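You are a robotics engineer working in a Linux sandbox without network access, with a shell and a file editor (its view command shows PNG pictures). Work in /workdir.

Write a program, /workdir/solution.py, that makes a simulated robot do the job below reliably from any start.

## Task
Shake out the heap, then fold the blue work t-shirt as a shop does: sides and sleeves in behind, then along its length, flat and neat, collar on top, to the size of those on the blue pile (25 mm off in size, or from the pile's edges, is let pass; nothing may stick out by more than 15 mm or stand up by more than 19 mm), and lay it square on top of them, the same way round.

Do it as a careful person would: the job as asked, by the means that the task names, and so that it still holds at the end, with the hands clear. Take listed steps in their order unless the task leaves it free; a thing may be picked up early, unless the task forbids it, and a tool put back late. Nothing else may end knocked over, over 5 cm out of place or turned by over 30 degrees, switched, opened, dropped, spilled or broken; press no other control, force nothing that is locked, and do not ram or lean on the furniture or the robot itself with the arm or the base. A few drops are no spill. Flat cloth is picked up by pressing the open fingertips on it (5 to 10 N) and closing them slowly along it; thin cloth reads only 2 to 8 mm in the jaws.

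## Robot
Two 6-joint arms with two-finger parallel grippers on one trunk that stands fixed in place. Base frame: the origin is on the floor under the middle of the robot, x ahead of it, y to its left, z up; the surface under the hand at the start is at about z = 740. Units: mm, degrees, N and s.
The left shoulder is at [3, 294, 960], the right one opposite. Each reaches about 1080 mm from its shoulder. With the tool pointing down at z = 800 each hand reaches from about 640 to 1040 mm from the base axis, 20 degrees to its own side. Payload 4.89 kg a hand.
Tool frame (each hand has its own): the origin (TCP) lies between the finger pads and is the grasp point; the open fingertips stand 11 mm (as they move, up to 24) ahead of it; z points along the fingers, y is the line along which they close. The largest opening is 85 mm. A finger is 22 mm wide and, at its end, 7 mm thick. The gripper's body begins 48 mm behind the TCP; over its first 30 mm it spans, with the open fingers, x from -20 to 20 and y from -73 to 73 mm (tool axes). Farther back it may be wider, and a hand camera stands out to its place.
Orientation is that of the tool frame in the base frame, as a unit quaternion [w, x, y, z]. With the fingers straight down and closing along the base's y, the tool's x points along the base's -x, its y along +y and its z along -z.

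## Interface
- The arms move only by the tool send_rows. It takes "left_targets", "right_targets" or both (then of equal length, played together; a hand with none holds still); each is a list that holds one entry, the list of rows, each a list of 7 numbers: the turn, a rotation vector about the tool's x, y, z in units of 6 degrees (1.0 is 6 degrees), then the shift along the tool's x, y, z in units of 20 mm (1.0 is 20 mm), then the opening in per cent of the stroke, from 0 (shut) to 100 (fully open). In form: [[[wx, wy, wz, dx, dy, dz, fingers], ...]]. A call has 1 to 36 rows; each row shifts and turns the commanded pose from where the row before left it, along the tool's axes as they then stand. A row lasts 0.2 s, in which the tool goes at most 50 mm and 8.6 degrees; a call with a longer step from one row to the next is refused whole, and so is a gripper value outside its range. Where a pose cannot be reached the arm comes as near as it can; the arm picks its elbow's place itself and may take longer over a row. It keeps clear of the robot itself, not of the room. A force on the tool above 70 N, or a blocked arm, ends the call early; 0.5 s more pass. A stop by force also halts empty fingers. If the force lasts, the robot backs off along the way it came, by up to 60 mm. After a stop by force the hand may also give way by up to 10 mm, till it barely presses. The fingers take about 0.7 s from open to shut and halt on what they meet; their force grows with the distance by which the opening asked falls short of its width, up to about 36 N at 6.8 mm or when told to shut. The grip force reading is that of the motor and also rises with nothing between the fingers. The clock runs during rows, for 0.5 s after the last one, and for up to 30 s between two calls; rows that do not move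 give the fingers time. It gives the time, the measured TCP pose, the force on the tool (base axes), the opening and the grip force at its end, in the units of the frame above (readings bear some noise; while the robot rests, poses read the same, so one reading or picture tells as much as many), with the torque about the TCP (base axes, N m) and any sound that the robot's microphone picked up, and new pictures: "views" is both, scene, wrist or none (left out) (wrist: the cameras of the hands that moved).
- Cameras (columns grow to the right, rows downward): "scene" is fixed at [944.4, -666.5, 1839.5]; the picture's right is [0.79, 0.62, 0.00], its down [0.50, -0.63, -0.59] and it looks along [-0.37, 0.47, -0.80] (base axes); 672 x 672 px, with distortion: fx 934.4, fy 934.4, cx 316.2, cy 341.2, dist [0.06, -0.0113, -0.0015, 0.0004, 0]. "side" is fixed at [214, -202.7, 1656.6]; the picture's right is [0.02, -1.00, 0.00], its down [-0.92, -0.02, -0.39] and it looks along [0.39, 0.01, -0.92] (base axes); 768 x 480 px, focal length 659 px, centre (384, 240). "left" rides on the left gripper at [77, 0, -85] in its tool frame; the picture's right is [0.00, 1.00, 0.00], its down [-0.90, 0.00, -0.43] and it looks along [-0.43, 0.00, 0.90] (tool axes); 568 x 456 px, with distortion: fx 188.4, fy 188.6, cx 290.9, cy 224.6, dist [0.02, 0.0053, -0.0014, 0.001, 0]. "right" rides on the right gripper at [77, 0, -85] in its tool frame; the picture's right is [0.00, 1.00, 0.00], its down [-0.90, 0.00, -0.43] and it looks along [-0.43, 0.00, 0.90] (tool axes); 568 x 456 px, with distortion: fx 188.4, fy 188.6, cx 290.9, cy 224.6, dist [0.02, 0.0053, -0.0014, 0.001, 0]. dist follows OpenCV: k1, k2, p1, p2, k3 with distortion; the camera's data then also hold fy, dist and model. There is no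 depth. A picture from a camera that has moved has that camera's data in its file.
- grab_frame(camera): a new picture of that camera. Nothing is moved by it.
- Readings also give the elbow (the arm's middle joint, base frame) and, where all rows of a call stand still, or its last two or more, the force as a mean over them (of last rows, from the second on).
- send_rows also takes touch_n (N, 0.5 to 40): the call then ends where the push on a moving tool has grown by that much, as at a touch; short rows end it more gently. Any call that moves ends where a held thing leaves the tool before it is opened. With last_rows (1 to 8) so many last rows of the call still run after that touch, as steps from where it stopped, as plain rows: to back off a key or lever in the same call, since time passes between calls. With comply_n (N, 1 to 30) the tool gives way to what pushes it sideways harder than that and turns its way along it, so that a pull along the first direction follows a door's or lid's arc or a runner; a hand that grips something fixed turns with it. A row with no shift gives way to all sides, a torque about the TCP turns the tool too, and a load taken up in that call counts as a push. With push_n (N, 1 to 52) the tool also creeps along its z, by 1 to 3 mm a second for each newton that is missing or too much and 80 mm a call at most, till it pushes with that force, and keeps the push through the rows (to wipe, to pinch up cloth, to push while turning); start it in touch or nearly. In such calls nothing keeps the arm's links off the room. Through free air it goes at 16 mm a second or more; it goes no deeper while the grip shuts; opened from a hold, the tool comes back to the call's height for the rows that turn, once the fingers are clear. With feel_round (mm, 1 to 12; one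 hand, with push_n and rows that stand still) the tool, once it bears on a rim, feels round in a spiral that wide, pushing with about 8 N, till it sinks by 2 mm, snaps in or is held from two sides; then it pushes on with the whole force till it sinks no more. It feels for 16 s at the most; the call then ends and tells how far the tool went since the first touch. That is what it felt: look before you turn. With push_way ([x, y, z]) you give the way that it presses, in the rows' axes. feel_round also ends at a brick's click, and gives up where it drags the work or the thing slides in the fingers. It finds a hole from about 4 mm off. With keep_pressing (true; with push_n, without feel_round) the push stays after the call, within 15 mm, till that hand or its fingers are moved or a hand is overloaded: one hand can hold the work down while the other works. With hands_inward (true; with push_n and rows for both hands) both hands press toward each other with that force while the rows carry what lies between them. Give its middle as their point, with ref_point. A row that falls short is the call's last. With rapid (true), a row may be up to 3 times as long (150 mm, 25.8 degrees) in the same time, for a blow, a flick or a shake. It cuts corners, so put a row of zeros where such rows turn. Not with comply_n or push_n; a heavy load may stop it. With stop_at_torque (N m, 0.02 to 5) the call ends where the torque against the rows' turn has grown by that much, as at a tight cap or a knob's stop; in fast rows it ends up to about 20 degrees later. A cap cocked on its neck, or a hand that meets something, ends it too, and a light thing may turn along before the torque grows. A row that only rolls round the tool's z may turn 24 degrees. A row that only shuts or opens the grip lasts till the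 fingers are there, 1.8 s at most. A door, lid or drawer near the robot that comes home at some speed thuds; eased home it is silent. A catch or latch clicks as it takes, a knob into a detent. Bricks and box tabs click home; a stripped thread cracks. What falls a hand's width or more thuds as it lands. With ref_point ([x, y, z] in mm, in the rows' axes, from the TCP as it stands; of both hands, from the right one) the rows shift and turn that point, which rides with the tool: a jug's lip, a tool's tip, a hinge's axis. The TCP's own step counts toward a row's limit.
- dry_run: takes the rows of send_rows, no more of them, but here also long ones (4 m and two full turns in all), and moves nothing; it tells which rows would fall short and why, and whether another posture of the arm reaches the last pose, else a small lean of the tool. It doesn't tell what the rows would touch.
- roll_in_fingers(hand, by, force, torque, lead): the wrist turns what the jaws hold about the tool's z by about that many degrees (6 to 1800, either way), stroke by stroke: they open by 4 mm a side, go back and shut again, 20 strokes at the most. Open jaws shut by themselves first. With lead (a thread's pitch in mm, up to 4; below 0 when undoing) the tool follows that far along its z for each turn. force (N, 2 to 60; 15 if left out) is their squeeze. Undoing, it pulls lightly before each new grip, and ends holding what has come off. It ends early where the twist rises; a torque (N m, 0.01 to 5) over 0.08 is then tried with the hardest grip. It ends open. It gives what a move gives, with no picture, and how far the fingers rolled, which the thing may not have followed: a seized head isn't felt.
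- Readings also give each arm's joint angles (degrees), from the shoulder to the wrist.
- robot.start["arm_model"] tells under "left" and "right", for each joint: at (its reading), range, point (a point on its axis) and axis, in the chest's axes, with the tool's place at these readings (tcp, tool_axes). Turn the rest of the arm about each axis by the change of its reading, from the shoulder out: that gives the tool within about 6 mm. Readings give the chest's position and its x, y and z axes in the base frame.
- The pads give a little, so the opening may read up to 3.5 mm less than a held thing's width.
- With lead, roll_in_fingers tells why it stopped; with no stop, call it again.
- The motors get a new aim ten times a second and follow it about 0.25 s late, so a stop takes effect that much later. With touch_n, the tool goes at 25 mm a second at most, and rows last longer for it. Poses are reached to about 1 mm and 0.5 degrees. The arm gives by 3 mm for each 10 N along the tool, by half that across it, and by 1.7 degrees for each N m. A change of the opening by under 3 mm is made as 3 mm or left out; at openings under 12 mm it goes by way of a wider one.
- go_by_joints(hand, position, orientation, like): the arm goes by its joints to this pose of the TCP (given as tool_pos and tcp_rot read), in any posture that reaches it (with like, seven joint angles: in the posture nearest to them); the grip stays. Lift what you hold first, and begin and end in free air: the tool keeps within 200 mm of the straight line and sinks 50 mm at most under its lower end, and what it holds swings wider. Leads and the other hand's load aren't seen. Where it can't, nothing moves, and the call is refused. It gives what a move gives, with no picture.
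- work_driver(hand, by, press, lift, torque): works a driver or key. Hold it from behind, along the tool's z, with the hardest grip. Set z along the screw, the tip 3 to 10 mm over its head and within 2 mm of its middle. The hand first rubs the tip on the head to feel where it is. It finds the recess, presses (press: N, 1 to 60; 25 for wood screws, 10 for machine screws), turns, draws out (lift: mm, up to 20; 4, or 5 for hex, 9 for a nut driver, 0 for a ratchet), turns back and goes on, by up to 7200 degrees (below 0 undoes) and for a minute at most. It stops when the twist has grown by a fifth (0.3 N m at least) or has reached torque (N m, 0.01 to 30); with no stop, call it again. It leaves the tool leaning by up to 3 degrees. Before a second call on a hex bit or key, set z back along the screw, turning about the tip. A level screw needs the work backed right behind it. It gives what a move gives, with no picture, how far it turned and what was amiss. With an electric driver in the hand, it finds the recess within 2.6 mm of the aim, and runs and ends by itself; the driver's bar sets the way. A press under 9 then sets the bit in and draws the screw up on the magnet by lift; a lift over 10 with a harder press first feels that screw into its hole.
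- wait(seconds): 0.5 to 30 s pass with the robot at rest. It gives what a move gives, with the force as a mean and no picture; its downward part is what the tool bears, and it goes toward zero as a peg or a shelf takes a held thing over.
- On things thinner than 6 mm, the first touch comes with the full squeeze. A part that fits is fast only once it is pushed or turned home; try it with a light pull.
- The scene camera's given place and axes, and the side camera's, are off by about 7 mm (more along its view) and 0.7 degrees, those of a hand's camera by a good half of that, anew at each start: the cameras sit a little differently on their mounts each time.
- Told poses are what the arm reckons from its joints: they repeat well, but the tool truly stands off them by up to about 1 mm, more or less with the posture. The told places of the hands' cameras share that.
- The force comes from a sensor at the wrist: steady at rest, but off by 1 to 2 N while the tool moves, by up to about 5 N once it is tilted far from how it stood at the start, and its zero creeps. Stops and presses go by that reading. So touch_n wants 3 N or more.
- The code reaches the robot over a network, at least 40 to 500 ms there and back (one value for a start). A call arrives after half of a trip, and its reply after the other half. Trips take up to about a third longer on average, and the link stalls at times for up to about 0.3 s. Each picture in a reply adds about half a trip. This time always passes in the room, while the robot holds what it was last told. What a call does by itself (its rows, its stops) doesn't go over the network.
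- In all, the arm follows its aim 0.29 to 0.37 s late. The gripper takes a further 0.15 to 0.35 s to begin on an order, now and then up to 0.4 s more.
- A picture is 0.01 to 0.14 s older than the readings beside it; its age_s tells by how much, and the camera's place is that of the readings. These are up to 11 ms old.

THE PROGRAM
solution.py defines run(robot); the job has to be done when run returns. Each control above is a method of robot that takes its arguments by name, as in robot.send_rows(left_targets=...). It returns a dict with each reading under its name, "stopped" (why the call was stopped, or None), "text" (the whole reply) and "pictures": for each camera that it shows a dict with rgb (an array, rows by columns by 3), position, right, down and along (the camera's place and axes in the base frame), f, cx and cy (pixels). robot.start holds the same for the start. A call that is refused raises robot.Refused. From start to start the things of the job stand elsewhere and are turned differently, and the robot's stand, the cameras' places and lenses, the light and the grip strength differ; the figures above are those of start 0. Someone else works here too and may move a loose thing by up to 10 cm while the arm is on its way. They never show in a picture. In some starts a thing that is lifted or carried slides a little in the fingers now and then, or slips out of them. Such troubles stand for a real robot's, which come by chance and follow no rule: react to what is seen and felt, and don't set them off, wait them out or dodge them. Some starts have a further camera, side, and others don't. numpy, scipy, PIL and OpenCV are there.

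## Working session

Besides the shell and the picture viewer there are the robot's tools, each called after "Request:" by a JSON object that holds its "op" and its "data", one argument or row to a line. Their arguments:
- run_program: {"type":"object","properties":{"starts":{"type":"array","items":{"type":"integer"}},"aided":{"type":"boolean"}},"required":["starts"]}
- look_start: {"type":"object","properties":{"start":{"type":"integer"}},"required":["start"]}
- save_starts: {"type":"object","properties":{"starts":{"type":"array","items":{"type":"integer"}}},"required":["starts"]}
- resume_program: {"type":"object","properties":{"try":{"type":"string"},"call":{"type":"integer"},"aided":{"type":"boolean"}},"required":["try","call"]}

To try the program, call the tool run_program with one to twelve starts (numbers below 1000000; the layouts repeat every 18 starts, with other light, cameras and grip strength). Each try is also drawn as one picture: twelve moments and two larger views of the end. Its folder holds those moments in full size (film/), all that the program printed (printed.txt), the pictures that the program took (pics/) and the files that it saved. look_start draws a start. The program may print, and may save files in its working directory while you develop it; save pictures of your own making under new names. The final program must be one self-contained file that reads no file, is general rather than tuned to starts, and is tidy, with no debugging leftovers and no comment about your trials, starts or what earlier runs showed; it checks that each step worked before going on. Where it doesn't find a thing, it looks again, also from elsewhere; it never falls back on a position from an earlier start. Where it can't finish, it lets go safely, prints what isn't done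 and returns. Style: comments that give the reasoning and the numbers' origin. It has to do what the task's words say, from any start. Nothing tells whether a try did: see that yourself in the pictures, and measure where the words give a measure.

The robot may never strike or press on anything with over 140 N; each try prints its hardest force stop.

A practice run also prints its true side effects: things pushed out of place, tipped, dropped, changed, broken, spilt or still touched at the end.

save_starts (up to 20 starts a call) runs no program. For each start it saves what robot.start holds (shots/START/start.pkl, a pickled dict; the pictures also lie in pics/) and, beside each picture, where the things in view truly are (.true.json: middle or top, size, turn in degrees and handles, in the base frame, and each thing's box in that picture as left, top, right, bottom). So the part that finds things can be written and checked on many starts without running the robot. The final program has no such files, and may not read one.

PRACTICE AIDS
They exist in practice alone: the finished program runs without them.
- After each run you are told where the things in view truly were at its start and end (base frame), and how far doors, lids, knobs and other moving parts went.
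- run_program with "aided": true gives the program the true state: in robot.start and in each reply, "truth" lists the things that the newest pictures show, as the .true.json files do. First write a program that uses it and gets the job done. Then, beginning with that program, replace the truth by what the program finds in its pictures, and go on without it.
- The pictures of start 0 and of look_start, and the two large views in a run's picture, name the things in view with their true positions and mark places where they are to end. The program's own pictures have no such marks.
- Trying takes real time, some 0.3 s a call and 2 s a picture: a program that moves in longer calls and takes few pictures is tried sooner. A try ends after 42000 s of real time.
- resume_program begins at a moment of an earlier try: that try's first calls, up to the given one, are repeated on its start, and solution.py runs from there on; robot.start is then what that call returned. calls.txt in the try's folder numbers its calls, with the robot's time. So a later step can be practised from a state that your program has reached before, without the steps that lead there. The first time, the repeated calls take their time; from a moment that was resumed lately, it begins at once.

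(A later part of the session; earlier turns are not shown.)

```bash
cd /workdir && ls -la && ls runs && cat src/a_motion.py && cat dev.py && cat solution.py
```

```text
total 68
drwxr-xr-x  9 agent agent 4096 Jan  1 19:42 .
drwxr-xr-x 22 root  root  4096 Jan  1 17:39 ..
drwxr-xr-x  2 agent agent 4096 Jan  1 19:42 __pycache__
-rw-r--r--  1 agent agent 3169 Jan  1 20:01 dev.py
-rw-r--r--  1 agent agent  335 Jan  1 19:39 fake.py
-rw-r--r--  1 agent agent 1915 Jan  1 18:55 geo.py
-rw-r--r--  1 agent agent 3191 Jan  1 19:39 kin.py
-rw-r--r--  1 agent agent 4744 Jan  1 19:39 lib.py
-rw-r--r--  1 agent agent  829 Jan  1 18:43 mont.py
drwxr-xr-x  2 agent agent 4096 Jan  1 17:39 pics
drwxr-xr-x 14 agent agent 4096 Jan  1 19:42 runs
drwxr-xr-x 20 agent agent 4096 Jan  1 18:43 shots
-rw-r--r--  1 agent agent 1713 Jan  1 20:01 solution.py
drwxr-xr-x  2 agent agent 4096 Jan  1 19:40 src
drwxr-xr-x  3 agent agent 4096 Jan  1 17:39 start0
drwxr-xr-x  2 agent agent 4096 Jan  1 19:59 v
002_start4
003_start4
004_start4
005_start2
005_start3
005_start4
006_start3
006_start4
007_start3
007_start4
008_start3
008_start4
import numpy as np
import cv2
from scipy import ndimage, optimize
from scipy.spatial.transform import Rotation

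V = np.array
HANDS = ("left", "right")
OTHER = {"left": "right", "right": "left"}
UP = V([0.0, 0.0, 1.0])
TOP = 740.0                      # height of the table, from the robot's description
DEPTH, WIDTH = 820.0, 1142.0     # the table, measured in rectified pictures


class Trouble(Exception):
    """A step did not work; the caller may try again."""


def unit(v):
    v = V(v, float)
    return v / max(np.linalg.norm(v), 1e-9)


def heading(v):
    return float(np.degrees(np.arctan2(v[1], v[0])))


def towards(deg):
    return V([np.cos(np.radians(deg)), np.sin(np.radians(deg))])


def wrap(deg, period=360.0):
    return (deg + period / 2) % period - period / 2


def at(xy, height):
    """A point so high over the table."""
    return V([xy[0], xy[1], TOP + height])


# ---------------------------------------------------------------- arms and room

def posture(roll=0.0, lean=0.0, azimuth=0.0):
    """Tool axes: pointing down, rolled about the vertical, then leant toward an azimuth."""
    e = np.stack(np.broadcast_arrays(azimuth, -V(lean), V(roll) - azimuth), -1)
    return Rotation.from_euler("ZYZ", e, degrees=True).as_matrix() @ np.diag([-1.0, 1.0, -1.0])


def roll_of(axes):
    q = Rotation.from_matrix(axes @ np.diag([-1.0, 1.0, -1.0])).as_quat()
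    return wrap(float(np.degrees(2 * np.arctan2(q[2], q[3]))))


def arm_shape(hand, p, axes):
    """Balls that cover the arm (n x m x 3, radii m) and its margin to the joint limits, for n tool poses.

    Link lengths come from robot.start["arm_model"]; the elbow is up, as at the start.
    """
    s = 1 if hand == "left" else -1
    base = V([60.0, 420.0 * s, 960.0])
    x, y, z = axes[:, :, 0], axes[:, :, 1], axes[:, :, 2]
    p = np.broadcast_to(p, z.shape)
    w3 = p - 242 * z
    d = w3 - base
    r = np.hypot(d[:, 0], d[:, 1])
    a = np.arctan2(d[:, 1], d[:, 0]) + s * np.arcsin(134 / np.maximum(r, 135))
    out = np.stack([np.cos(a), np.sin(a), 0 * a], 1)
    inward = s * np.stack([np.sin(a), -np.cos(a), 0 * a], 1)
    zr, zi = (z * out).sum(1), (z * inward).sum(1)
    n = np.maximum(np.hypot(zr, z[:, 2]), 1e-6)
    link = (zr[:, None] * UP - z[:, 2:] * out) / n[:, None]
    w2 = w3 - 100 * link
    w1 = w2 - 127 * inward
    er, eu = ((w1 - base) * out).sum(1), w1[:, 2] - base[2]
    reach = np.hypot(er, eu)
    q3 = np.arccos(np.clip((reach ** 2 - 425 ** 2 - 392 ** 2) / (2 * 425 * 392), -1, 1))
    q2 = np.arctan2(er, eu) - np.arctan2(392 * np.sin(q3), 425 + 392 * np.cos(q3))
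    q4 = np.degrees(q2 + q3 + np.arctan2(link[:, 2], (link * out).sum(1)))
    q5 = np.degrees(np.arctan2(n, zi))
    q6 = np.degrees(np.arctan2((np.cross(link, x) * z).sum(1), -(link * x).sum(1)))
    elbow = base + 425 * (np.sin(q2)[:, None] * out + np.cos(q2)[:, None] * UP) + 7 * inward
    parts = [(base + 138 * inward, elbow + 131 * inward, 62, 5), (elbow, elbow, 64, 1), (elbow, w1, 46, 7),
             (w1 - 18 * inward, w2, 50, 3), (w2 - 15 * link, w3, 48, 3), (w3 - 15 * z, p - 105 * z, 46, 4),
             (p - 55 * z - 45 * y, p - 55 * z + 45 * y, 27, 3), (p + 77 * x - 90 * z,) * 2 + (26, 1),
             (p + 8 * z,) * 2 + (16, 1)]
    balls = np.stack([u + (w - u) * t for u, w, _, k in parts for t in np.linspace(0, 1, k)], 1)
    radii = V([float(rad) for _, _, rad, k in parts for _ in range(k)])
    # A degree from a limit counts as 3 mm; the wrist also stays 20 degrees off its straight (singular) pose.
    margin = np.min([2 * (815 - reach), r - 190, 3 * (163 - np.degrees(q3)), 3 * (q5 - 20), 3 * (162 - q5),
                     3 * (170 - abs(q6)), 3 * (q4 + 20), 3 * (250 - q4)], 0)
    return balls, radii, margin


# Keep-out boxes from the table's near left corner (x ahead, y left, z from the floor), triangulated with
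# the hand cameras: back wall, right wall, the rack on the left, the wall shelf and its two brackets.
ROOM = V([[[DEPTH, -3000, 0], [3000, 3000, 3000]], [[-3000, -3000, 0], [3000, -WIDTH, 3000]],
          [[360, 8, 0], [900, 900, 1780]], [[588, -1050, 1455], [900, -95, 2300]],
          [[680, -241, 1320], [900, -211, 1460]], [[680, -935, 1320], [900, -905, 1460]]], float)


def room_gap(balls, radii, corner):
    q = balls - V([corner[0], corner[1], 0.0])
    gap = np.min([np.linalg.norm(np.maximum(np.maximum(lo - q, q - hi), 0), axis=2) for lo, hi in ROOM], 0)
    # All but the fingertips stay off the table; its height is known well, so 20 mm of the margin are waived.
    over = balls[:, :-1, 2] - radii[:-1] - TOP + 20
    return np.minimum((gap - radii).min(1), over.min(1))


def arms_gap(a, b, radii):
    """Least distance between each of the shapes a and the one shape b."""
    d2 = (a * a).sum(2)[:, :, None] + (b * b).sum(1) - 2 * a @ b.T
    return (np.sqrt(np.maximum(d2, 0)) - radii[:, None] - radii).min((1, 2))


def crowding(gap):
    """Cost of a clearance: none from 45 mm on, steep below 15 mm."""
    return (np.maximum(45 - gap, 0) / 15) ** 2 + 3 * np.maximum(15 - gap, 0)


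LEANS = V([(0, 0)] + [(t, a) for t in range(12, 97, 12) for a in range(-180, 180, 45 if t < 20 else 20)], float)


def finger_reach(opening):
    """How far the fingertips stand ahead of the TCP: 11 mm open, 24 mm shut, on the arc of their linkage."""
    return float(np.interp(opening, [0, 25, 40, 60, 75, 85], [24, 24, 22.8, 19, 14.5, 11]))


class Arms:
    """Moves both hands along straight legs and leans the tools so that the arms clear the room."""

    def __init__(self, robot):
        self.robot, self.last = robot, robot.start
        self.opening = {h: 0.0 if self.width(h) < 12 else min(self.width(h), 85.0) for h in HANDS}
        self.corner = None

    def pos(self, hand):
        return V(self.last[hand + "_tool_pos"], float)

    def axes(self, hand):
        return Rotation.from_quat(np.roll(self.last[hand + "_tcp_rot"], -1)).as_matrix()

    def force(self, hand):
        return V(self.last[hand + "_force"], float)

    def width(self, hand):
        return self.last[hand + "_gripper_width"]

    def cost(self, hand, p, axes, other=None):
        balls, radii, margin = arm_shape(hand, p, axes)
        total = crowding(room_gap(balls, radii, self.corner)) + crowding(margin)
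        return total if other is None else total + crowding(arms_gap(balls, other, radii))

    def shape(self, hand, p=None, axes=None):
        p, axes = self.pos(hand) if p is None else p, self.axes(hand) if axes is None else axes
        return arm_shape(hand, p, axes[None])[0][0]

    def _knots(self, legs):
        """Cuts the legs into pieces of at most 170 mm, at whose ends the lean can be chosen."""
        now = {h: dict(p=self.pos(h), roll=roll_of(self.axes(h)), axes=self.axes(h), open=self.opening[h])
               for h in HANDS}
        knots = [dict(now)]
        for leg in legs:
            end = {}
            for h in HANDS:
                way = leg.get(h, {})
                axes = way.get("axes", None if "p" in way or "roll" in way else "keep")
                roll = roll_of(axes) if isinstance(axes, np.ndarray) else way.get("roll", now[h]["roll"])
                end[h] = dict(p=V(way.get("p", now[h]["p"]), float), roll=roll, axes=axes,
                              open=way.get("open", now[h]["open"]))
            n = int(max(np.linalg.norm(end[h]["p"] - now[h]["p"]) for h in HANDS) // 170) + 1
            for i in range(1, n + 1):
                knot = dict(step=leg.get("step", 49.0), rows=leg.get("rows", 1) / n)
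                for h in HANDS:
                    a, b = now[h], end[h]
                    free = i < n and not isinstance(b["axes"], str)
                    knot[h] = dict(b, p=a["p"] + (b["p"] - a["p"]) * i / n, axes=None if free else b["axes"],
                                   roll=a["roll"] + (b["roll"] - a["roll"]) * i / n)
                knots.append(knot)
            now = end
        return knots

    def _lean(self, hand, knots, others):
        """The cheapest chain of tool axes over the knots: clear, upright and without quick turns."""
        options, total, back = [knots[0][hand]["axes"][None]], np.zeros(1), []
        for before, knot, other in zip(knots, knots[1:], others[1:]):
            way = knot[hand]
            if isinstance(way["axes"], str):
                axes, came = options[-1], np.arange(len(total))
            else:
                axes = posture(way["roll"], *LEANS.T) if way["axes"] is None else way["axes"][None]
                trace = options[-1].reshape(-1, 9) @ axes.reshape(-1, 9).T
                turn = np.degrees(np.arccos(np.clip((trace - 1) / 2, -1, 1)))
                room = 14 + np.linalg.norm(way["p"] - before[hand]["p"]) / 8
                paths = total[:, None] + (turn / room) ** 2
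                came = paths.argmin(0)
                total = paths.min(0) + 1.5 * (1 + axes[:, 2, 2])
            total = total + self.cost(hand, way["p"], axes, other)
            options.append(axes)
            back.append(came)
        i, chain = int(total.argmin()), []
        for axes, came in zip(options[:0:-1], back[::-1]):
            chain.append(axes[i])
            i = came[i]
        return [options[0][0]] + chain[::-1]

    def plan(self, legs, turn=8.3):
        """Poses and openings of each row, and the least clearance to the room, the limits and the other arm."""
        knots = self._knots(legs)
        moving = [h for h in HANDS if any(h in leg for leg in legs)]
        chain = {h: [self.axes(h)] * len(knots) for h in HANDS}
        for n, h in enumerate(moving + moving[:len(moving) - 1]):
            o = OTHER[h]
            known = n > 0 or o not in moving
            chain[h] = self._lean(h, knots, [self.shape(o, k[o]["p"], a) if known else None
                                             for k, a in zip(knots, chain[o])])
        track = {h: [] for h in HANDS}
        for i in range(1, len(knots)):
            a, b = knots[i - 1], knots[i]
            spin = {h: Rotation.from_matrix(chain[h][i - 1].T @ chain[h][i]).as_rotvec() for h in HANDS}
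            n = int(np.ceil(max([b["rows"]] + [np.linalg.norm(b[h]["p"] - a[h]["p"]) / b["step"] for h in HANDS]
                                + [np.degrees(np.linalg.norm(spin[h])) / turn for h in HANDS])))
            for h in HANDS:
                track[h] += [(a[h]["p"] + (b[h]["p"] - a[h]["p"]) * k / n,
                              chain[h][i - 1] @ Rotation.from_rotvec(spin[h] * k / n).as_matrix(), b[h]["open"])
                             for k in range(1, n + 1)]
        shapes = {h: arm_shape(h, V([t[0] for t in track[h]]), V([t[1] for t in track[h]])) for h in HANDS}
        radii = shapes["left"][1]
        gaps = dict(room=min(room_gap(shapes[h][0], radii, self.corner).min() for h in moving),
                    limits=min(shapes[h][2].min() for h in moving),
                    arms=min(arms_gap(a[None], b, radii)[0] for a, b in zip(shapes["left"][0], shapes["right"][0])))
        return {h: track[h] for h in moving}, gaps

    def move(self, *legs, look=False, **options):
        """Each leg gives for a hand p, roll or axes, and open (mm); and step (mm a row) or rows."""
        track, gaps = self.plan(legs, 16.0 if options.get("rapid") else 8.3)
        if gaps["room"] < 3:
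            raise Trouble("no way that is clear of the furniture")
        count = len(next(iter(track.values())))
        for first in range(0, count, 36):
            call = dict(options)
            for h, poses in track.items():
                p, axes, rows = self.pos(h), self.axes(h), []
                if first:
                    p, axes = track[h][first - 1][:2]
                for q, turned, opening in poses[first:first + 36]:
                    spin = Rotation.from_matrix(axes.T @ turned).as_rotvec(degrees=True)
                    rows.append([float(v) for v in (*spin / 6, *axes.T @ (q - p) / 20, opening / 0.85)])
                    p, axes, self.opening[h] = q, turned, opening
                call[h + "_targets"] = [rows]
            if look and first + 36 >= count:
                call["views"] = "wrist"
            self.last = self.robot.send_rows(**call)
            if self.last["stopped"]:
                break
        return self.last
import time,sys,os
sys.path.insert(0,'/workdir')
exec(open('/workdir/src/a_motion.py').read())
np.set_printoptions(precision=1,suppress=True,linewidth=170)
TABLES={0:(272,343),1:(378,543),2:(180,552),3:(315,500),4:(272,447),5:(275,352),6:(375,543),7:(270,352),8:(325,545),11:(232,405)}
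class Dev(Arms):
    def __init__(s,robot):
        super().__init__(robot); s.truth=robot.start.get('truth'); s.fake=type(robot).__name__=='F'
    def shirt(s): return [o for o in s.truth if o['name']=='blue work t-shirt'][0]
    def note(s,r):
        if r.get('truth') and any(o['name']=='blue work t-shirt' for o in r['truth']):
            s.truth=r['truth']; t=s.shirt(); print('   truth',np.array(t['own_corners']).astype(int).tolist(),'neck',t['neck'],'open',t['lies_open'],'top',t['top_z'])
    def frame(s,c):
        if s.fake: return
        r=s.robot.grab_frame(camera=c); s.note(r); return r['pictures'][c]
    def plan(s,legs,turn=8.3):
        t=time.process_time(); tr,g=super().plan(legs,turn); s.tr=tr
        print('-- rows',len(next(iter(tr.values()))),{k:round(float(v)) for k,v in g.items()},'cpu',round(time.process_time()-t,2),'maxlean',{h:round(float(np.degrees(np.arccos(min(-x[1][2,2] for x in v))))) for h,v in tr.items()})
        return tr,g
    def move(s,*legs,**kw):
        t=time.time()
        if s.fake:
            tr,g=s.plan(legs,16 if kw.get('rapid') else 8.3)
            for h,v in tr.items():
                s.last[h+'_tool_pos']=v[-1][0]; s.last[h+'_tcp_rot']=np.roll(Rotation.from_matrix(v[-1][1]).as_quat(),1); s.opening[h]=v[-1][2]
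            return s.last
        r=super().move(*legs,**kw)
        print('   real',round(time.time()-t,1),'clock',r['clock'],r['stopped'] or '',[l for l in r['text'].split('\n') if ('reach' in l or 'leant' in l or 'sound' in l or 'left the' in l)] or '')
        for h,v in s.tr.items(): print('  ',h,'is',s.pos(h),'err',s.pos(h)-v[-1][0],'F',r[h+'_force'],'w',r[h+'_gripper_width'],r[h+'_grasp_force'])
        s.note(r); return r
def grip_axes(A,h,g,close,other=None):
    """close: azimuth of the closing line"""
    c=[(wrap(close+(90 if h=='left' else -90)+k*180),l) for k in (0,1) for l in (0,-12,12,-24,24,-36,36)]
    ax=V([posture(r,l,r) for r,l in c])
    cost=A.cost(h,at(g,25),ax,other)+V([(l/15)**2+(r/90)**2 for r,l in c])+np.repeat([0,4],7)
    i=int(cost.argmin()); return ax[i],c[i][1]
def pinch(A,gs,op=38,z0=0,press=0.,pre=(),look=False):
    ax={h:grip_axes(A,h,g,c) for h,(g,c) in gs.items()}
    def way(o,dz):
        out={}
        for h,(g,c) in gs.items():
            R,l=ax[h]; tip=at(g,z0+dz+9*abs(np.sin(np.radians(l))))
            out[h]=dict(p=tip-R[:,2]*finger_reach(o),axes=R,open=o)
        return out
    A.move(*pre,way(op,70),way(op,12),dict(way(op,0.5-press),rows=2),look=look)
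    A.move(*[way(o,0.5-press+0.4*k) for k,o in enumerate(np.linspace(op,0,5)[1:])],way(0,2.2-press),look=look)
def arc(A,h,g,to,roll,n=5,k=0.85,end=8):
    g=V(g[:2]); to=V(to[:2]); r=np.linalg.norm(to-g)/2; legs=[]
    for t in np.linspace(0,np.pi,n+1)[1:]:
        legs.append({h:dict(p=at((g+to)/2-(to-g)/2*np.cos(t),24+end+k*r*np.sin(t)),roll=roll),'step':40})
    return legs
import sys; sys.path.insert(0,'/workdir')
from dev import *
def run(robot):
    A=Dev(robot); print('start',time.strftime('%T')); fake=A.fake
    A.corner=X0,YL=(322,500)
    T=lambda x,y,z: V([X0+x,YL-y,740.+z])
    P=lambda *a,**k: dict(p=T(*a),**k)
    pinch(A,dict(left=(V([856,366]),-90),right=(V([877,-84]),90)),op=32,look=True)
    A.move(dict(left=P(540,180,120),right=P(540,630,120)),dict(left=P(100,195,720,roll=0),right=P(100,645,720,roll=0)),dict(left=P(-60,195,720),right=P(-60,650,720)),dict(left={},rows=3),look=True); A.frame('side')
    A.move(dict(left=P(60,195,650),right=P(60,650,650)),dict(left=P(640,195,70),right=P(640,650,70)),dict(left=P(690,195,30),right=P(690,650,30)),look=True)
    A.move(dict(left=dict(open=40),right=dict(open=40),rows=3),dict(left=P(660,195,100),right=P(660,650,100)),dict(left=P(300,200,550,axes=posture()),right=P(300,650,550,axes=posture())),look=True); A.frame('side')
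    t=A.shirt(); C=V(t['own_corners'])[:,:2]; N=V(t['neck'][:2])
    if fake: C=V([T(690,660,0),T(690,180,0),T(150,60,0),T(150,780,0)])[:,:2]; N=T(20,420,0)[:2]
    a=unit((C[0]+C[1])/2-N); u=V([-a[1],a[0]])
    uv=lambda p: V([(p-N)@u,(p-N)@a]); print([uv(c) for c in C])
    for h,s in (('right',-1),('left',1)):
        i=2 if uv(C[2])[0]*s>0 else 3; j=0 if uv(C[0])[0]*s>0 else 1
        for g,to in ((C[i]-s*u*18+a*8,N+u*s*(280-345)+a*135),(C[j]-s*u*12-a*40,C[j]-a*40+u*s*(280-228-abs(uv(C[j])[0])))):
            pinch(A,{h:(g,heading(-s*u))},op=32)
            r=roll_of(A.axes(h))
            A.move(*arc(A,h,g,to,r),{h:dict(open=40),'rows':3},{h:dict(p=at(to,100))},{h:P(300,420-s*220,450,axes=posture(),open=32)},look=True)
    A.frame('side')
    print('end',time.strftime('%T'))
```

```bash
cd /workdir && cat geo.py fake.py mont.py && cat runs/008_start3/calls.txt && cat runs/008_start3/printed.txt | tail -60
```

```text
import numpy as np,cv2,pickle,json
def project(p,P):
    P=np.asarray(P,float)-np.asarray(p['position'])
    z=P@np.asarray(p['along']); zz=np.maximum(z,1e-3)
    x=P@np.asarray(p['right'])/zz; y=P@np.asarray(p['down'])/zz
    d=p.get('dist')
    r2=x*x+y*y
    if d is not None:
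        k1,k2,p1,p2,k3=d; r2c=np.minimum(r2,6)
        s=1+k1*r2c+k2*r2c**2+k3*r2c**3
        x,y=x*s+2*p1*x*y+p2*(r2c+2*x*x),y*s+p1*(r2c+2*y*y)+2*p2*x*y
    u=p['f']*x+p['cx']; v=p.get('fy',p['f'])*y+p['cy']
    bad=(z<=1)|(r2>6)
    return np.where(bad,-1e4,u),np.where(bad,-1e4,v)
def ortho(p,z=740,x0=0,x1=1300,y0=-900,y1=800,s=2):
    xs=np.arange(x1,x0,-s); ys=np.arange(y1,y0,-s)
    X,Y=np.meshgrid(xs,ys,indexing='ij')
    u,v=project(p,np.stack([X,Y,np.full_like(X,z)],-1))
    return cv2.remap(p['rgb'],u.astype('f4'),v.astype('f4'),cv2.INTER_LINEAR)
def grid(im,x0=0,x1=1300,y0=-900,y1=800,s=2,step=100):
    im=np.ascontiguousarray(im)
    for x in range(int(np.ceil(x0/step))*step,x1+1,step):
        r=int((x1-x)/s); cv2.putText(im,str(x),(0,r),0,0.4,(255,255,0),1)
        for y in range(int(np.ceil(y0/step))*step,y1+1,step):
            cv2.circle(im,(int((y1-y)/s),r),1,(255,255,0),-1)
    for y in range(int(np.ceil(y0/step))*step,y1+1,step):
        cv2.putText(im,str(y),(int((y1-y)/s)-10,10),0,0.35,(255,255,0),1)
    return im
def load(f):
    p=json.load(open(f[:-4]+'.json')); p['rgb']=cv2.imread(f)[...,::-1].copy(); return p
def ray(p,u,v):
    K=np.array([[p['f'],0,p['cx']],[0,p.get('fy',p['f']),p['cy']],[0,0,1.]])
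    x,y=cv2.undistortPoints(np.array([[[u,v]]],float),K,np.array(p.get('dist',[0]*5),float))[0,0]
    d=np.array(p['along'])+x*np.array(p['right'])+y*np.array(p['down']); return np.array(p['position']),d/np.linalg.norm(d)
def tri(obs):
    A=np.zeros((3,3));b=np.zeros(3)
    for p,u,v in obs:
        o,d=ray(p,u,v); M=np.eye(3)-np.outer(d,d); A+=M;b+=M@o
    return np.linalg.solve(A,b)
import sys,pickle,json,importlib
sys.path.insert(0,'/workdir')
class F: fake=1
for i in map(int,sys.argv[1:]):
    f=F(); f.start=pickle.load(open(f'/workdir/shots/{i}/start.pkl','rb')); f.start['truth']=json.load(open(f'/workdir/shots/{i}/pics/000_side.true.json'))['things']
    print('=====',i)
    import solution; solution.run(f)
import sys,cv2,numpy as np
def mont(imgs,cols,w,labels=None,h=None):
    out=[]
    if h is None: h=max(int(i.shape[0]*w/i.shape[1]) for i in imgs)
    for k,i in enumerate(imgs):
        s=min(w/i.shape[1],h/i.shape[0])
        r=cv2.resize(i,(int(i.shape[1]*s),int(i.shape[0]*s)),interpolation=cv2.INTER_AREA)
        c=np.zeros((h,w,3),np.uint8); c[:r.shape[0],:r.shape[1]]=r
        if labels: cv2.putText(c,str(labels[k]),(4,16),0,0.5,(0,255,255),1)
        out.append(c)
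    while len(out)%cols: out.append(np.zeros_like(out[0]))
    return np.vstack([np.hstack(out[i:i+cols]) for i in range(0,len(out),cols)])
if __name__=='__main__':
    o,cols,w=sys.argv[1],int(sys.argv[2]),int(sys.argv[3])
    fs=sys.argv[4:]
    cv2.imwrite(o,mont([cv2.imread(f) for f in fs],cols,w,['/'.join(f.split('/')[-3:])[-32:] for f in fs]))
1 3.9 s send_rows
2 7.1 s send_rows
3 15.0 s send_rows
4 16.4 s send_rows
5 19.2 s send_rows
6 26.6 s send_rows
7 31.6 s send_rows
8 32.8 s send_rows
9 32.9 s grab_frame
10 41.7 s send_rows
11 42.7 s send_rows
12 42.9 s grab_frame
13 46.2 s send_rows
14 48.8 s send_rows
15 53.4 s send_rows
16 55.5 s send_rows
17 55.7 s grab_frame
18 62.0 s send_rows
19 62.1 s grab_frame
20 66.7 s send_rows
21 66.8 s grab_frame
   left is [ 467.6  438.9 1068.6] err [ 2.6 -1.1 -1.4] F [-0.2, 0.5, -1.2] w 4.0 37.3
   right is [ 644.4  -19.8 1039.1] err [-0.6  0.2 -0.9] F [0.3, -0.6, 0.0] w 38.1 0.1
   truth [[698, 44, 742], [694, 166, 767], [469, 435, 1051], [816, 59, 761]] neck [514.0, 232.0, 782.0] open 0.26 top 1065.0
-- rows 10 {'room': 71, 'limits': 210, 'arms': 339} cpu 0.01 maxlean {'right': 0}
   real 35.9 clock 19.2  
   right is [689.8  60.9 769. ] err [0.9 1.4 5.5] F [-0.5, -0.4, 10.7] w 38.4 2.0
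   truth [[696, 45, 741], [694, 166, 767], [468, 435, 1051], [816, 59, 761]] neck [514.0, 233.0, 782.0] open 0.26 top 1065.0
-- rows 5 {'room': 72, 'limits': 210, 'arms': 345} cpu 0.01 maxlean {'right': 0}
   real 123.7 clock 26.6  
   right is [691.1  59.5 769.5] err [ 2.2 -0.   3.3] F [1.2, -0.1, 17.7] w 3.2 15.1
   truth [[692, 53, 740], [699, 161, 765], [468, 435, 1051], [820, 59, 760]] neck [519.0, 223.0, 786.0] open 0.26 top 1065.0
-- rows 18 {'room': 66, 'limits': 124, 'arms': 339} cpu 0.06 maxlean {'left': 12, 'right': 0}
   real 61.0 clock 31.6  
   left is [ 646.3  366.3 1299.9] err [ 1.3 -3.7 -0.1] F [-0.9, -8.4, -1.5] w 4.5 36.4
   right is [ 644.8 -318.9 1292.7] err [-0.2  1.1 -7.3] F [0.8, 9.4, -1.0] w 2.9 37.4
   truth [[652, -385, 1109], [672, -124, 1128], [648, 362, 1282], [643, -61, 769]] neck [688.0, 258.0, 962.0] open 0.12 top 1299.0
-- rows 6 {'room': 40, 'limits': 129, 'arms': 444} cpu 0.01 maxlean {'left': 12, 'right': 1}
   real 14.5 clock 32.8 stopped in row 3 (left hand): the force on the tool changed by as much as was asked; the commanded pose now lies on the row's line, as far along as the tool got 
   left is [ 646.4  368.7 1300.9] err [  1.4 -31.3   0.9] F [-0.8, -9.1, -1.2] w 4.8 36.7
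   right is [ 644.7 -322.6 1294. ] err [-0.3 27.4 -6. ] F [0.9, 9.5, -0.6] w 2.9 36.5
   truth [[656, -384, 1110], [672, -128, 1133], [648, 365, 1283], [647, -71, 776]] neck [689.0, 253.0, 965.0] open 0.12 top 1301.0
   truth [[659, -383, 1109], [673, -125, 1132], [648, 365, 1283], [643, -63, 775]] neck [689.0, 256.0, 965.0] open 0.12 top 1301.0
-- rows 38 {'room': 9, 'limits': 44, 'arms': 398} cpu 0.08 maxlean {'left': 36, 'right': 24}
   real 99.4 clock 42.7  
   left is [384.8 508.1 810. ] err [-0.2  8.1  0. ] F [0.0, -0.2, 0.3] w 4.0 36.8
   right is [ 644.3  -23.2 1184.9] err [-0.7 -3.2 -5.1] F [0.1, -0.3, -0.2] w 38.1 0.1
   truth [[305, -35, 663], [461, 139, 758], [384, 507, 791], [816, 27, 747]] neck [716.0, 396.0, 742.0] open 0.61 top 808.0
   truth [[305, -35, 664], [461, 139, 758], [385, 507, 791], [816, 27, 747]] neck [716.0, 396.0, 742.0] open 0.61 top 808.0
-- rows 13 {'room': 71, 'limits': 91, 'arms': 379} cpu 0.01 maxlean {'right': 0}
   real 31.9 clock 46.2  
   right is [802.   37.3 765.7] err [ 0.5 -0.4  2.2] F [-0.5, -0.8, 4.3] w 38.4 0.7
   truth [[305, -35, 664], [461, 139, 758], [384, 507, 791], [817, 27, 741]] neck [716.0, 396.0, 742.0] open 0.61 top 808.0
-- rows 5 {'room': 72, 'limits': 105, 'arms': 382} cpu 0.01 maxlean {'right': 0}
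   real 29.8 clock 48.8  
   right is [802.2  37.6 767.2] err [ 0.7 -0.1  1. ] F [0.4, 1.0, 6.1] w 2.4 23.4
   truth [[305, -44, 673], [463, 138, 757], [384, 507, 791], [803, 40, 741]] neck [719.0, 389.0, 742.0] open 0.61 top 808.0
-- rows 18 {'room': 66, 'limits': 44, 'arms': 380} cpu 0.05 maxlean {'left': 12, 'right': 12}
   real 50.3 clock 53.4  
   left is [ 645.6  371.2 1380. ] err [0.6 1.2 0. ] F [-0.5, -0.6, -1.4] w 4.0 37.2
   right is [ 642.6 -269.2 1378. ] err [-2.4  0.8 -2. ] F [0.8, 1.3, -1.0] w 2.4 23.2
   truth [[653, -135, 815], [640, 321, 868], [648, 367, 1361], [650, -270, 1353]] neck [706.0, 49.0, 1222.0] open 0.15 top 1379.0
-- rows 6 {'room': 33, 'limits': 77, 'arms': 445} cpu 0.01 maxlean {'left': 12, 'right': 12}
   real 21.3 clock 55.5 stopped in row 5 (left hand): the force on the tool changed by as much as was asked; the commanded pose now lies on the row's line, as far along as the tool got 
   left is [ 645.3  397.5 1379. ] err [  0.3 -22.5  -1. ] F [-0.4, -3.0, -1.5] w 4.0 36.8
   right is [ 643.8 -296.6 1378.9] err [-1.2 23.4 -1.1] F [0.4, 3.5, -1.2] w 2.4 23.7
   truth [[652, -138, 840], [666, 319, 883], [649, 395, 1360], [651, -297, 1353]] neck [704.0, 48.0, 1266.0] open 0.13 top 1378.0
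   truth [[654, -136, 844], [663, 318, 886], [649, 395, 1360], [651, -297, 1354]] neck [711.0, 48.0, 1269.0] open 0.14 top 1378.0
-- rows 28 {'room': 14, 'limits': 41, 'arms': 392} cpu 0.05 maxlean {'left': 72, 'right': 60}
   real 65.0 clock 62.0  
   left is [396.6 483.6 771. ] err [1.6 3.6 1. ] F [0.9, -2.8, 2.7] w 4.0 36.6
   right is [ 394.2 -208.2  810.6] err [-0.8 -0.1  0.6] F [0.7, 2.5, -0.1] w 2.4 23.4
   truth [[888, -94, 743], [878, 378, 745], [396, 482, 752], [396, -209, 784]] neck [509.0, 133.0, 746.0] open 0.73 top 796.0
   truth [[888, -94, 743], [878, 378, 745], [396, 482, 752], [396, -209, 785]] neck [509.0, 133.0, 746.0] open 0.73 top 796.0
-- rows 15 {'room': 79, 'limits': 42, 'arms': 356} cpu 0.03 maxlean {'left': 1, 'right': 0}
   real 22.0 clock 66.7  
   left is [ 565.8  351.4 1239.5] err [ 0.8  1.4 -0.5] F [-0.3, 0.5, -0.7] w 50.4 0.1
   right is [ 563.9 -150.1 1239.8] err [-1.1 -0.1 -0.2] F [-0.1, -0.1, -0.3] w 49.6 0.1
   truth [[891, -96, 743], [868, 376, 745], [405, 467, 753], [399, -216, 757]] neck [510.0, 121.0, 746.0] open 0.74 top 775.0
   truth [[891, -96, 743], [868, 376, 745], [405, 467, 753], [399, -216, 757]] neck [510.0, 121.0, 746.0] open 0.74 top 775.0
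end 19:55:57
```

Request:
{"op": "resume_program", "data": {
  "try": "008_start3",
  "call": 21,
  "aided": true
}}

```text
start 3: the program ran to its end; ended at 161 s after 21 calls; force stops 0; side effects: none; picture: runs/009_start3/film.png
truly, at the start (base frame, mm): blue work t-shirt middle [557.0, 41.0, 780.0], its own corners (two of the hem, then the upper outer ends) [[440.0, 61.0, 742.0], [570.0, 59.0, 742.0], [445.0, -54.0, 741.0], [490.0, 117.0, 741.0]], the middle of its top edge [687.0, 3.0, 745.0], 13% lying open; folded blue work t-shirt middle [555.0, -354.0, 769.0], turned -89.0 degrees; folded blue work t-shirt middle [561.0, -361.0, 749.0], turned -92.0 degrees
truly, at the end (base frame, mm): blue work t-shirt middle [591.0, -142.0, 760.0], its own corners (two of the hem, then the upper outer ends) [[1020.0, -155.0, 753.0], [587.0, -154.0, 756.0], [505.0, -173.0, 794.0], [493.0, -127.0, 758.0]], the middle of its top edge [364.0, -104.0, 742.0], 25% lying open
': 134} cpu 0.02 maxlean {'left': 0}
   real 10.1 clock 138.7  
   left is [555.   44.7 768.6] err [-0.5 -1.7  4.7] F [-1.7, 0.5, 10.2] w 32.3 1.4
   truth [[1025, -156, 753], [587, -148, 756], [567, 90, 749], [489, -119, 774]] neck [364.0, -104.0, 742.0] open 0.34 top 796.0
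-- rows 5 {'room': 72, 'limits': 179, 'arms': 186} cpu 0.01 maxlean {'left': 0}
   real 87.6 clock 145.6  
   left is [556.5  47.  769.2] err [1.  0.6 3. ] F [0.5, 3.8, 16.1] w 7.7 5.9
   truth [[1025, -156, 753], [587, -148, 756], [569, 80, 750], [489, -119, 774]] neck [364.0, -104.0, 742.0] open 0.34 top 796.0
-- rows 31 {'room': 80, 'limits': 184, 'arms': 41} cpu 0.05 maxlean {'left': 0}
   real 73.5 clock 153.6  
   left is [ 623.   301.6 1182. ] err [ 1.   1.6 -8. ] F [0.2, 0.8, 0.2] w 32.0 0.0
   truth [[1020, -155, 753], [587, -154, 756], [505, -173, 794], [493, -127, 758]] neck [364.0, -104.0, 742.0] open 0.25 top 822.0
-- rows 19 {'room': 46, 'limits': -113, 'arms': 89} cpu 0.02 maxlean {'left': 36}
   real 1.9 clock 157.3  ['left hand out of reach, approached as far as the arm can: row 14 (row 14: joint 3 at its end (1 is at the shoulder); short by 35.0 mm and 4.0 degrees)']
   left is [ 931.3 -110.8  873.2] err [-41.1  56.9 108.4] F [-0.8, 2.1, -2.4] w 32.0 0.0
   truth [[1020, -155, 753], [587, -154, 756], [505, -173, 794], [493, -127, 758]] neck [364.0, -104.0, 742.0] open 0.25 top 822.0
-- rows 7 {'room': 47, 'limits': -112, 'arms': 152} cpu 0.01 maxlean {'left': 36}
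   real 0.8 clock 158.9  ['left hand out of reach, approached as far as the arm can: row 1 (row 1: joint 3 at its end (1 is at the shoulder); short by 38.0 mm and 2.0 degrees)']
   left is [ 931.8 -112.2  868.9] err [-40.3  55.4 102. ] F [-0.8, 1.5, -2.5] w 24.0 0.1
   truth [[1020, -155, 753], [587, -154, 756], [505, -173, 794], [493, -127, 758]] neck [364.0, -104.0, 742.0] open 0.25 top 822.0
-- rows 30 {'room': 17, 'limits': -45, 'arms': 154} cpu 0.04 maxlean {'left': 60}
   real 1.4 clock 160.5  ['left hand out of reach, approached as far as the arm can: row 4 (row 4: joint 3 at its end (1 is at the shoulder); short by 8.0 mm and 2.0 degrees)']
   left is [ 971.5 -150.2  807.4] err [ 349.5 -450.2 -382.6] F [-3.1, 3.3, -3.9] w 0.0 29.7
   truth [[1020, -155, 753], [587, -154, 756], [505, -173, 794], [493, -127, 758]] neck [364.0, -104.0, 742.0] open 0.25 top 822.0
   truth [[1020, -155, 753], [587, -154, 756], [505, -173, 794], [493, -127, 758]] neck [364.0, -104.0, 742.0] open 0.25 top 822.0
end 20:40:16
```

```bash
cd /workdir && cat runs/009_start3/printed.txt; ls runs/009_start3/pics runs/009_start3/film
```

```text
start 20:17:36
-- rows 16 {'room': 31, 'limits': 67, 'arms': 312} cpu 0.06 maxlean {'left': 36, 'right': 0}
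   real 10.3 clock 70.7  
   left is [843.3 365.4 767.5] err [ 1.1 -0.6  2.7] F [0.2, 1.4, 1.1] w 31.7 0.4
   right is [877.2 -85.  766.5] err [ 0.2 -1.   2.6] F [0.0, -0.7, 4.8] w 31.7 0.5
   truth [[891, -96, 742], [871, 380, 742], [405, 467, 753], [399, -216, 757]] neck [510.0, 121.0, 746.0] open 0.74 top 775.0
-- rows 5 {'room': 31, 'limits': 81, 'arms': 312} cpu 0.02 maxlean {'left': 36, 'right': 0}
   real 159.2 clock 78.2  
   left is [842.5 365.3 768.3] err [ 0.6 -0.7  1.4] F [0.2, -0.2, 5.1] w 6.7 4.2
   right is [876.7 -82.2 767.2] err [-0.3  1.8  1. ] F [-0.5, 1.4, 7.3] w 1.9 36.1
   truth [[892, -83, 741], [865, 373, 747], [405, 467, 753], [399, -216, 757]] neck [510.0, 121.0, 746.0] open 0.74 top 775.0
-- rows 30 {'room': 24, 'limits': 42, 'arms': 298} cpu 0.07 maxlean {'left': 36, 'right': 12}
   real 49.7 clock 79.9 stopped in row 4 (left hand): the held thing left the tool; the commanded pose is now the measured one ['stopped in row 4 (left hand): the held thing left the tool; the commanded pose is now the measured one']
   left is [855.6 320.2 864.1] err [ 593.6   15.2 -595.9] F [-0.6, 1.3, -2.2] w 0.0 21.2
   right is [ 855.  -130.8  865.6] err [ 593.    19.2 -594.4] F [0.2, 0.1, -0.1] w 1.9 36.2
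   truth [[871, -131, 840], [902, 310, 751], [428, 454, 752], [399, -216, 756]] neck [523.0, 106.0, 746.0] open 0.71 top 852.0
   truth [[870, -131, 840], [902, 310, 751], [428, 454, 752], [399, -216, 756]] neck [523.0, 106.0, 746.0] open 0.71 top 852.0
-- rows 37 {'room': 41, 'limits': 43, 'arms': 294} cpu 0.12 maxlean {'left': 31, 'right': 24}
   real 236.2 clock 89.0  
   left is [1011.5  305.1  770.3] err [-0.5  0.1  0.3] F [0.2, 0.3, -1.5] w 0.0 21.8
   right is [1012.7 -149.   773.2] err [0.7 1.  3.2] F [0.2, 0.6, 3.5] w 1.9 36.2
   truth [[1037, -149, 756], [587, -149, 764], [549, 65, 751], [478, -113, 799]] neck [364.0, -119.0, 742.0] open 0.32 top 805.0
-- rows 17 {'room': 39, 'limits': 41, 'arms': 294} cpu 0.05 maxlean {'left': 24, 'right': 24}
   real 65.1 clock 95.4  
   left is [ 619.1  300.9 1286.9] err [-2.9  0.9 -3.1] F [-0.6, -0.5, -0.2] w 40.0 0.1
   right is [ 621.1 -148.6 1286.5] err [-0.9  1.4 -3.5] F [0.2, -0.5, 0.2] w 40.0 0.2
   truth [[1027, -160, 753], [587, -149, 764], [549, 65, 751], [478, -113, 799]] neck [364.0, -119.0, 742.0] open 0.32 top 805.0
   truth [[1027, -160, 753], [587, -149, 764], [549, 65, 751], [478, -113, 799]] neck [364.0, -119.0, 742.0] open 0.32 top 805.0
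[array([ 12.1, 664.2]), array([-12.1, 224.7]), array([198.2, 169.7]), array([ 15.1, 113.2])]
-- rows 16 {'room': 72, 'limits': 135, 'arms': 303} cpu 0.02 maxlean {'right': 0}
   real 43.8 clock 100.2  
   right is [488.1 -95.8 771.2] err [ 0.7 -0.1  7.3] F [-0.3, -4.8, 19.2] w 33.9 4.1
   truth [[1027, -160, 753], [586, -148, 764], [549, 65, 751], [478, -108, 748]] neck [364.0, -119.0, 742.0] open 0.32 top 798.0
-- rows 5 {'room': 72, 'limits': 135, 'arms': 378} cpu 0.01 maxlean {'right': 0}
   real 83.7 clock 102.6  
   right is [488.6 -97.3 772.5] err [ 1.2 -1.6  6.3] F [0.3, -9.9, 36.3] w 7.7 26.3
   truth [[1026, -160, 754], [586, -145, 764], [549, 65, 751], [480, -100, 747]] neck [364.0, -119.0, 742.0] open 0.32 top 795.0
-- rows 19 {'room': 80, 'limits': 138, 'arms': 297} cpu 0.04 maxlean {'right': 0}
   real 88.7 clock 109.0  
   right is [ 625.4 -141.1 1173.3] err [  3.4  -1.1 -16.7] F [0.3, -0.3, 0.2] w 32.3 0.0
   truth [[1026, -164, 750], [590, -124, 765], [562, 91, 751], [490, -71, 772]] neck [364.0, -103.0, 742.0] open 0.33 top 796.0
-- rows 13 {'room': 72, 'limits': 150, 'arms': 322} cpu 0.01 maxlean {'right': 1}
   real 32.7 clock 112.8  
   right is [ 549.1 -130.7  774.7] err [ 1.   3.1 10.8] F [-3.1, 4.4, 26.4] w 30.7 5.8
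   truth [[1025, -166, 750], [590, -126, 752], [562, 91, 751], [489, -74, 774]] neck [364.0, -103.0, 742.0] open 0.33 top 787.0
-- rows 5 {'room': 72, 'limits': 150, 'arms': 393} cpu 0.01 maxlean {'right': 0}
   real 286.7 clock 125.5  
   right is [ 548.8 -138.6  770.2] err [ 0.7 -4.8  4. ] F [-0.6, -8.8, 38.5] w 16.3 18.9
   truth [[1025, -165, 752], [590, -130, 753], [562, 91, 751], [491, -87, 773]] neck [364.0, -103.0, 742.0] open 0.33 top 789.0
-- rows 19 {'room': 80, 'limits': 136, 'arms': 310} cpu 0.04 maxlean {'right': 0}
   real 120.9 clock 134.8  
   right is [ 630.4 -142.5 1174.2] err [  8.4  -2.5 -15.8] F [0.4, 0.0, 0.3] w 32.3 0.0
   truth [[1025, -156, 753], [587, -148, 756], [562, 91, 751], [489, -119, 774]] neck [364.0, -104.0, 742.0] open 0.34 top 796.0
-- rows 16 {'room': 72, 'limits': 179, 'arms': 134} cpu 0.02 maxlean {'left': 0}
   real 10.1 clock 138.7  
   left is [555.   44.7 768.6] err [-0.5 -1.7  4.7] F [-1.7, 0.5, 10.2] w 32.3 1.4
   truth [[1025, -156, 753], [587, -148, 756], [567, 90, 749], [489, -119, 774]] neck [364.0, -104.0, 742.0] open 0.34 top 796.0
-- rows 5 {'room': 72, 'limits': 179, 'arms': 186} cpu 0.01 maxlean {'left': 0}
   real 87.6 clock 145.6  
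   left is [556.5  47.  769.2] err [1.  0.6 3. ] F [0.5, 3.8, 16.1] w 7.7 5.9
   truth [[1025, -156, 753], [587, -148, 756], [569, 80, 750], [489, -119, 774]] neck [364.0, -104.0, 742.0] open 0.34 top 796.0
-- rows 31 {'room': 80, 'limits': 184, 'arms': 41} cpu 0.05 maxlean {'left': 0}
   real 73.5 clock 153.6  
   left is [ 623.   301.6 1182. ] err [ 1.   1.6 -8. ] F [0.2, 0.8, 0.2] w 32.0 0.0
   truth [[1020, -155, 753], [587, -154, 756], [505, -173, 794], [493, -127, 758]] neck [364.0, -104.0, 742.0] open 0.25 top 822.0
-- rows 19 {'room': 46, 'limits': -113, 'arms': 89} cpu 0.02 maxlean {'left': 36}
   real 1.9 clock 157.3  ['left hand out of reach, approached as far as the arm can: row 14 (row 14: joint 3 at its end (1 is at the shoulder); short by 35.0 mm and 4.0 degrees)']
   left is [ 931.3 -110.8  873.2] err [-41.1  56.9 108.4] F [-0.8, 2.1, -2.4] w 32.0 0.0
   truth [[1020, -155, 753], [587, -154, 756], [505, -173, 794], [493, -127, 758]] neck [364.0, -104.0, 742.0] open 0.25 top 822.0
-- rows 7 {'room': 47, 'limits': -112, 'arms': 152} cpu 0.01 maxlean {'left': 36}
   real 0.8 clock 158.9  ['left hand out of reach, approached as far as the arm can: row 1 (row 1: joint 3 at its end (1 is at the shoulder); short by 38.0 mm and 2.0 degrees)']
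   left is [ 931.8 -112.2  868.9] err [-40.3  55.4 102. ] F [-0.8, 1.5, -2.5] w 24.0 0.1
   truth [[1020, -155, 753], [587, -154, 756], [505, -173, 794], [493, -127, 758]] neck [364.0, -104.0, 742.0] open 0.25 top 822.0
-- rows 30 {'room': 17, 'limits': -45, 'arms': 154} cpu 0.04 maxlean {'left': 60}
   real 1.4 clock 160.5  ['left hand out of reach, approached as far as the arm can: row 4 (row 4: joint 3 at its end (1 is at the shoulder); short by 8.0 mm and 2.0 degrees)']
   left is [ 971.5 -150.2  807.4] err [ 349.5 -450.2 -382.6] F [-3.1, 3.3, -3.9] w 0.0 29.7
   truth [[1020, -155, 753], [587, -154, 756], [505, -173, 794], [493, -127, 758]] neck [364.0, -104.0, 742.0] open 0.25 top 822.0
   truth [[1020, -155, 753], [587, -154, 756], [505, -173, 794], [493, -127, 758]] neck [364.0, -104.0, 742.0] open 0.25 top 822.0
end 20:40:16
runs/009_start3/film:
00_0s.png
01_15s.png
02_27s.png
03_42s.png
04_56s.png
05_71s.png
06_78s.png
07_95s.png
08_109s.png
09_135s.png
10_146s.png
11_161s.png

runs/009_start3/pics:
030_side.json
030_side.png
031_left.json
031_left.png
031_right.json
031_right.png
033_left.json
033_left.png
033_right.json
033_right.png
035_left.json
035_left.png
035_right.json
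035_right.png
036_side.json
036_side.png
039_left.json
039_left.png
039_right.json
039_right.png
040_left.json
040_left.png
040_right.json
040_right.png
042_side.json
042_side.png
046_right.json
046_right.png
051_right.json
051_right.png
056_left.json
056_left.png
060_left.json
060_left.png
061_side.json
061_side.png
```

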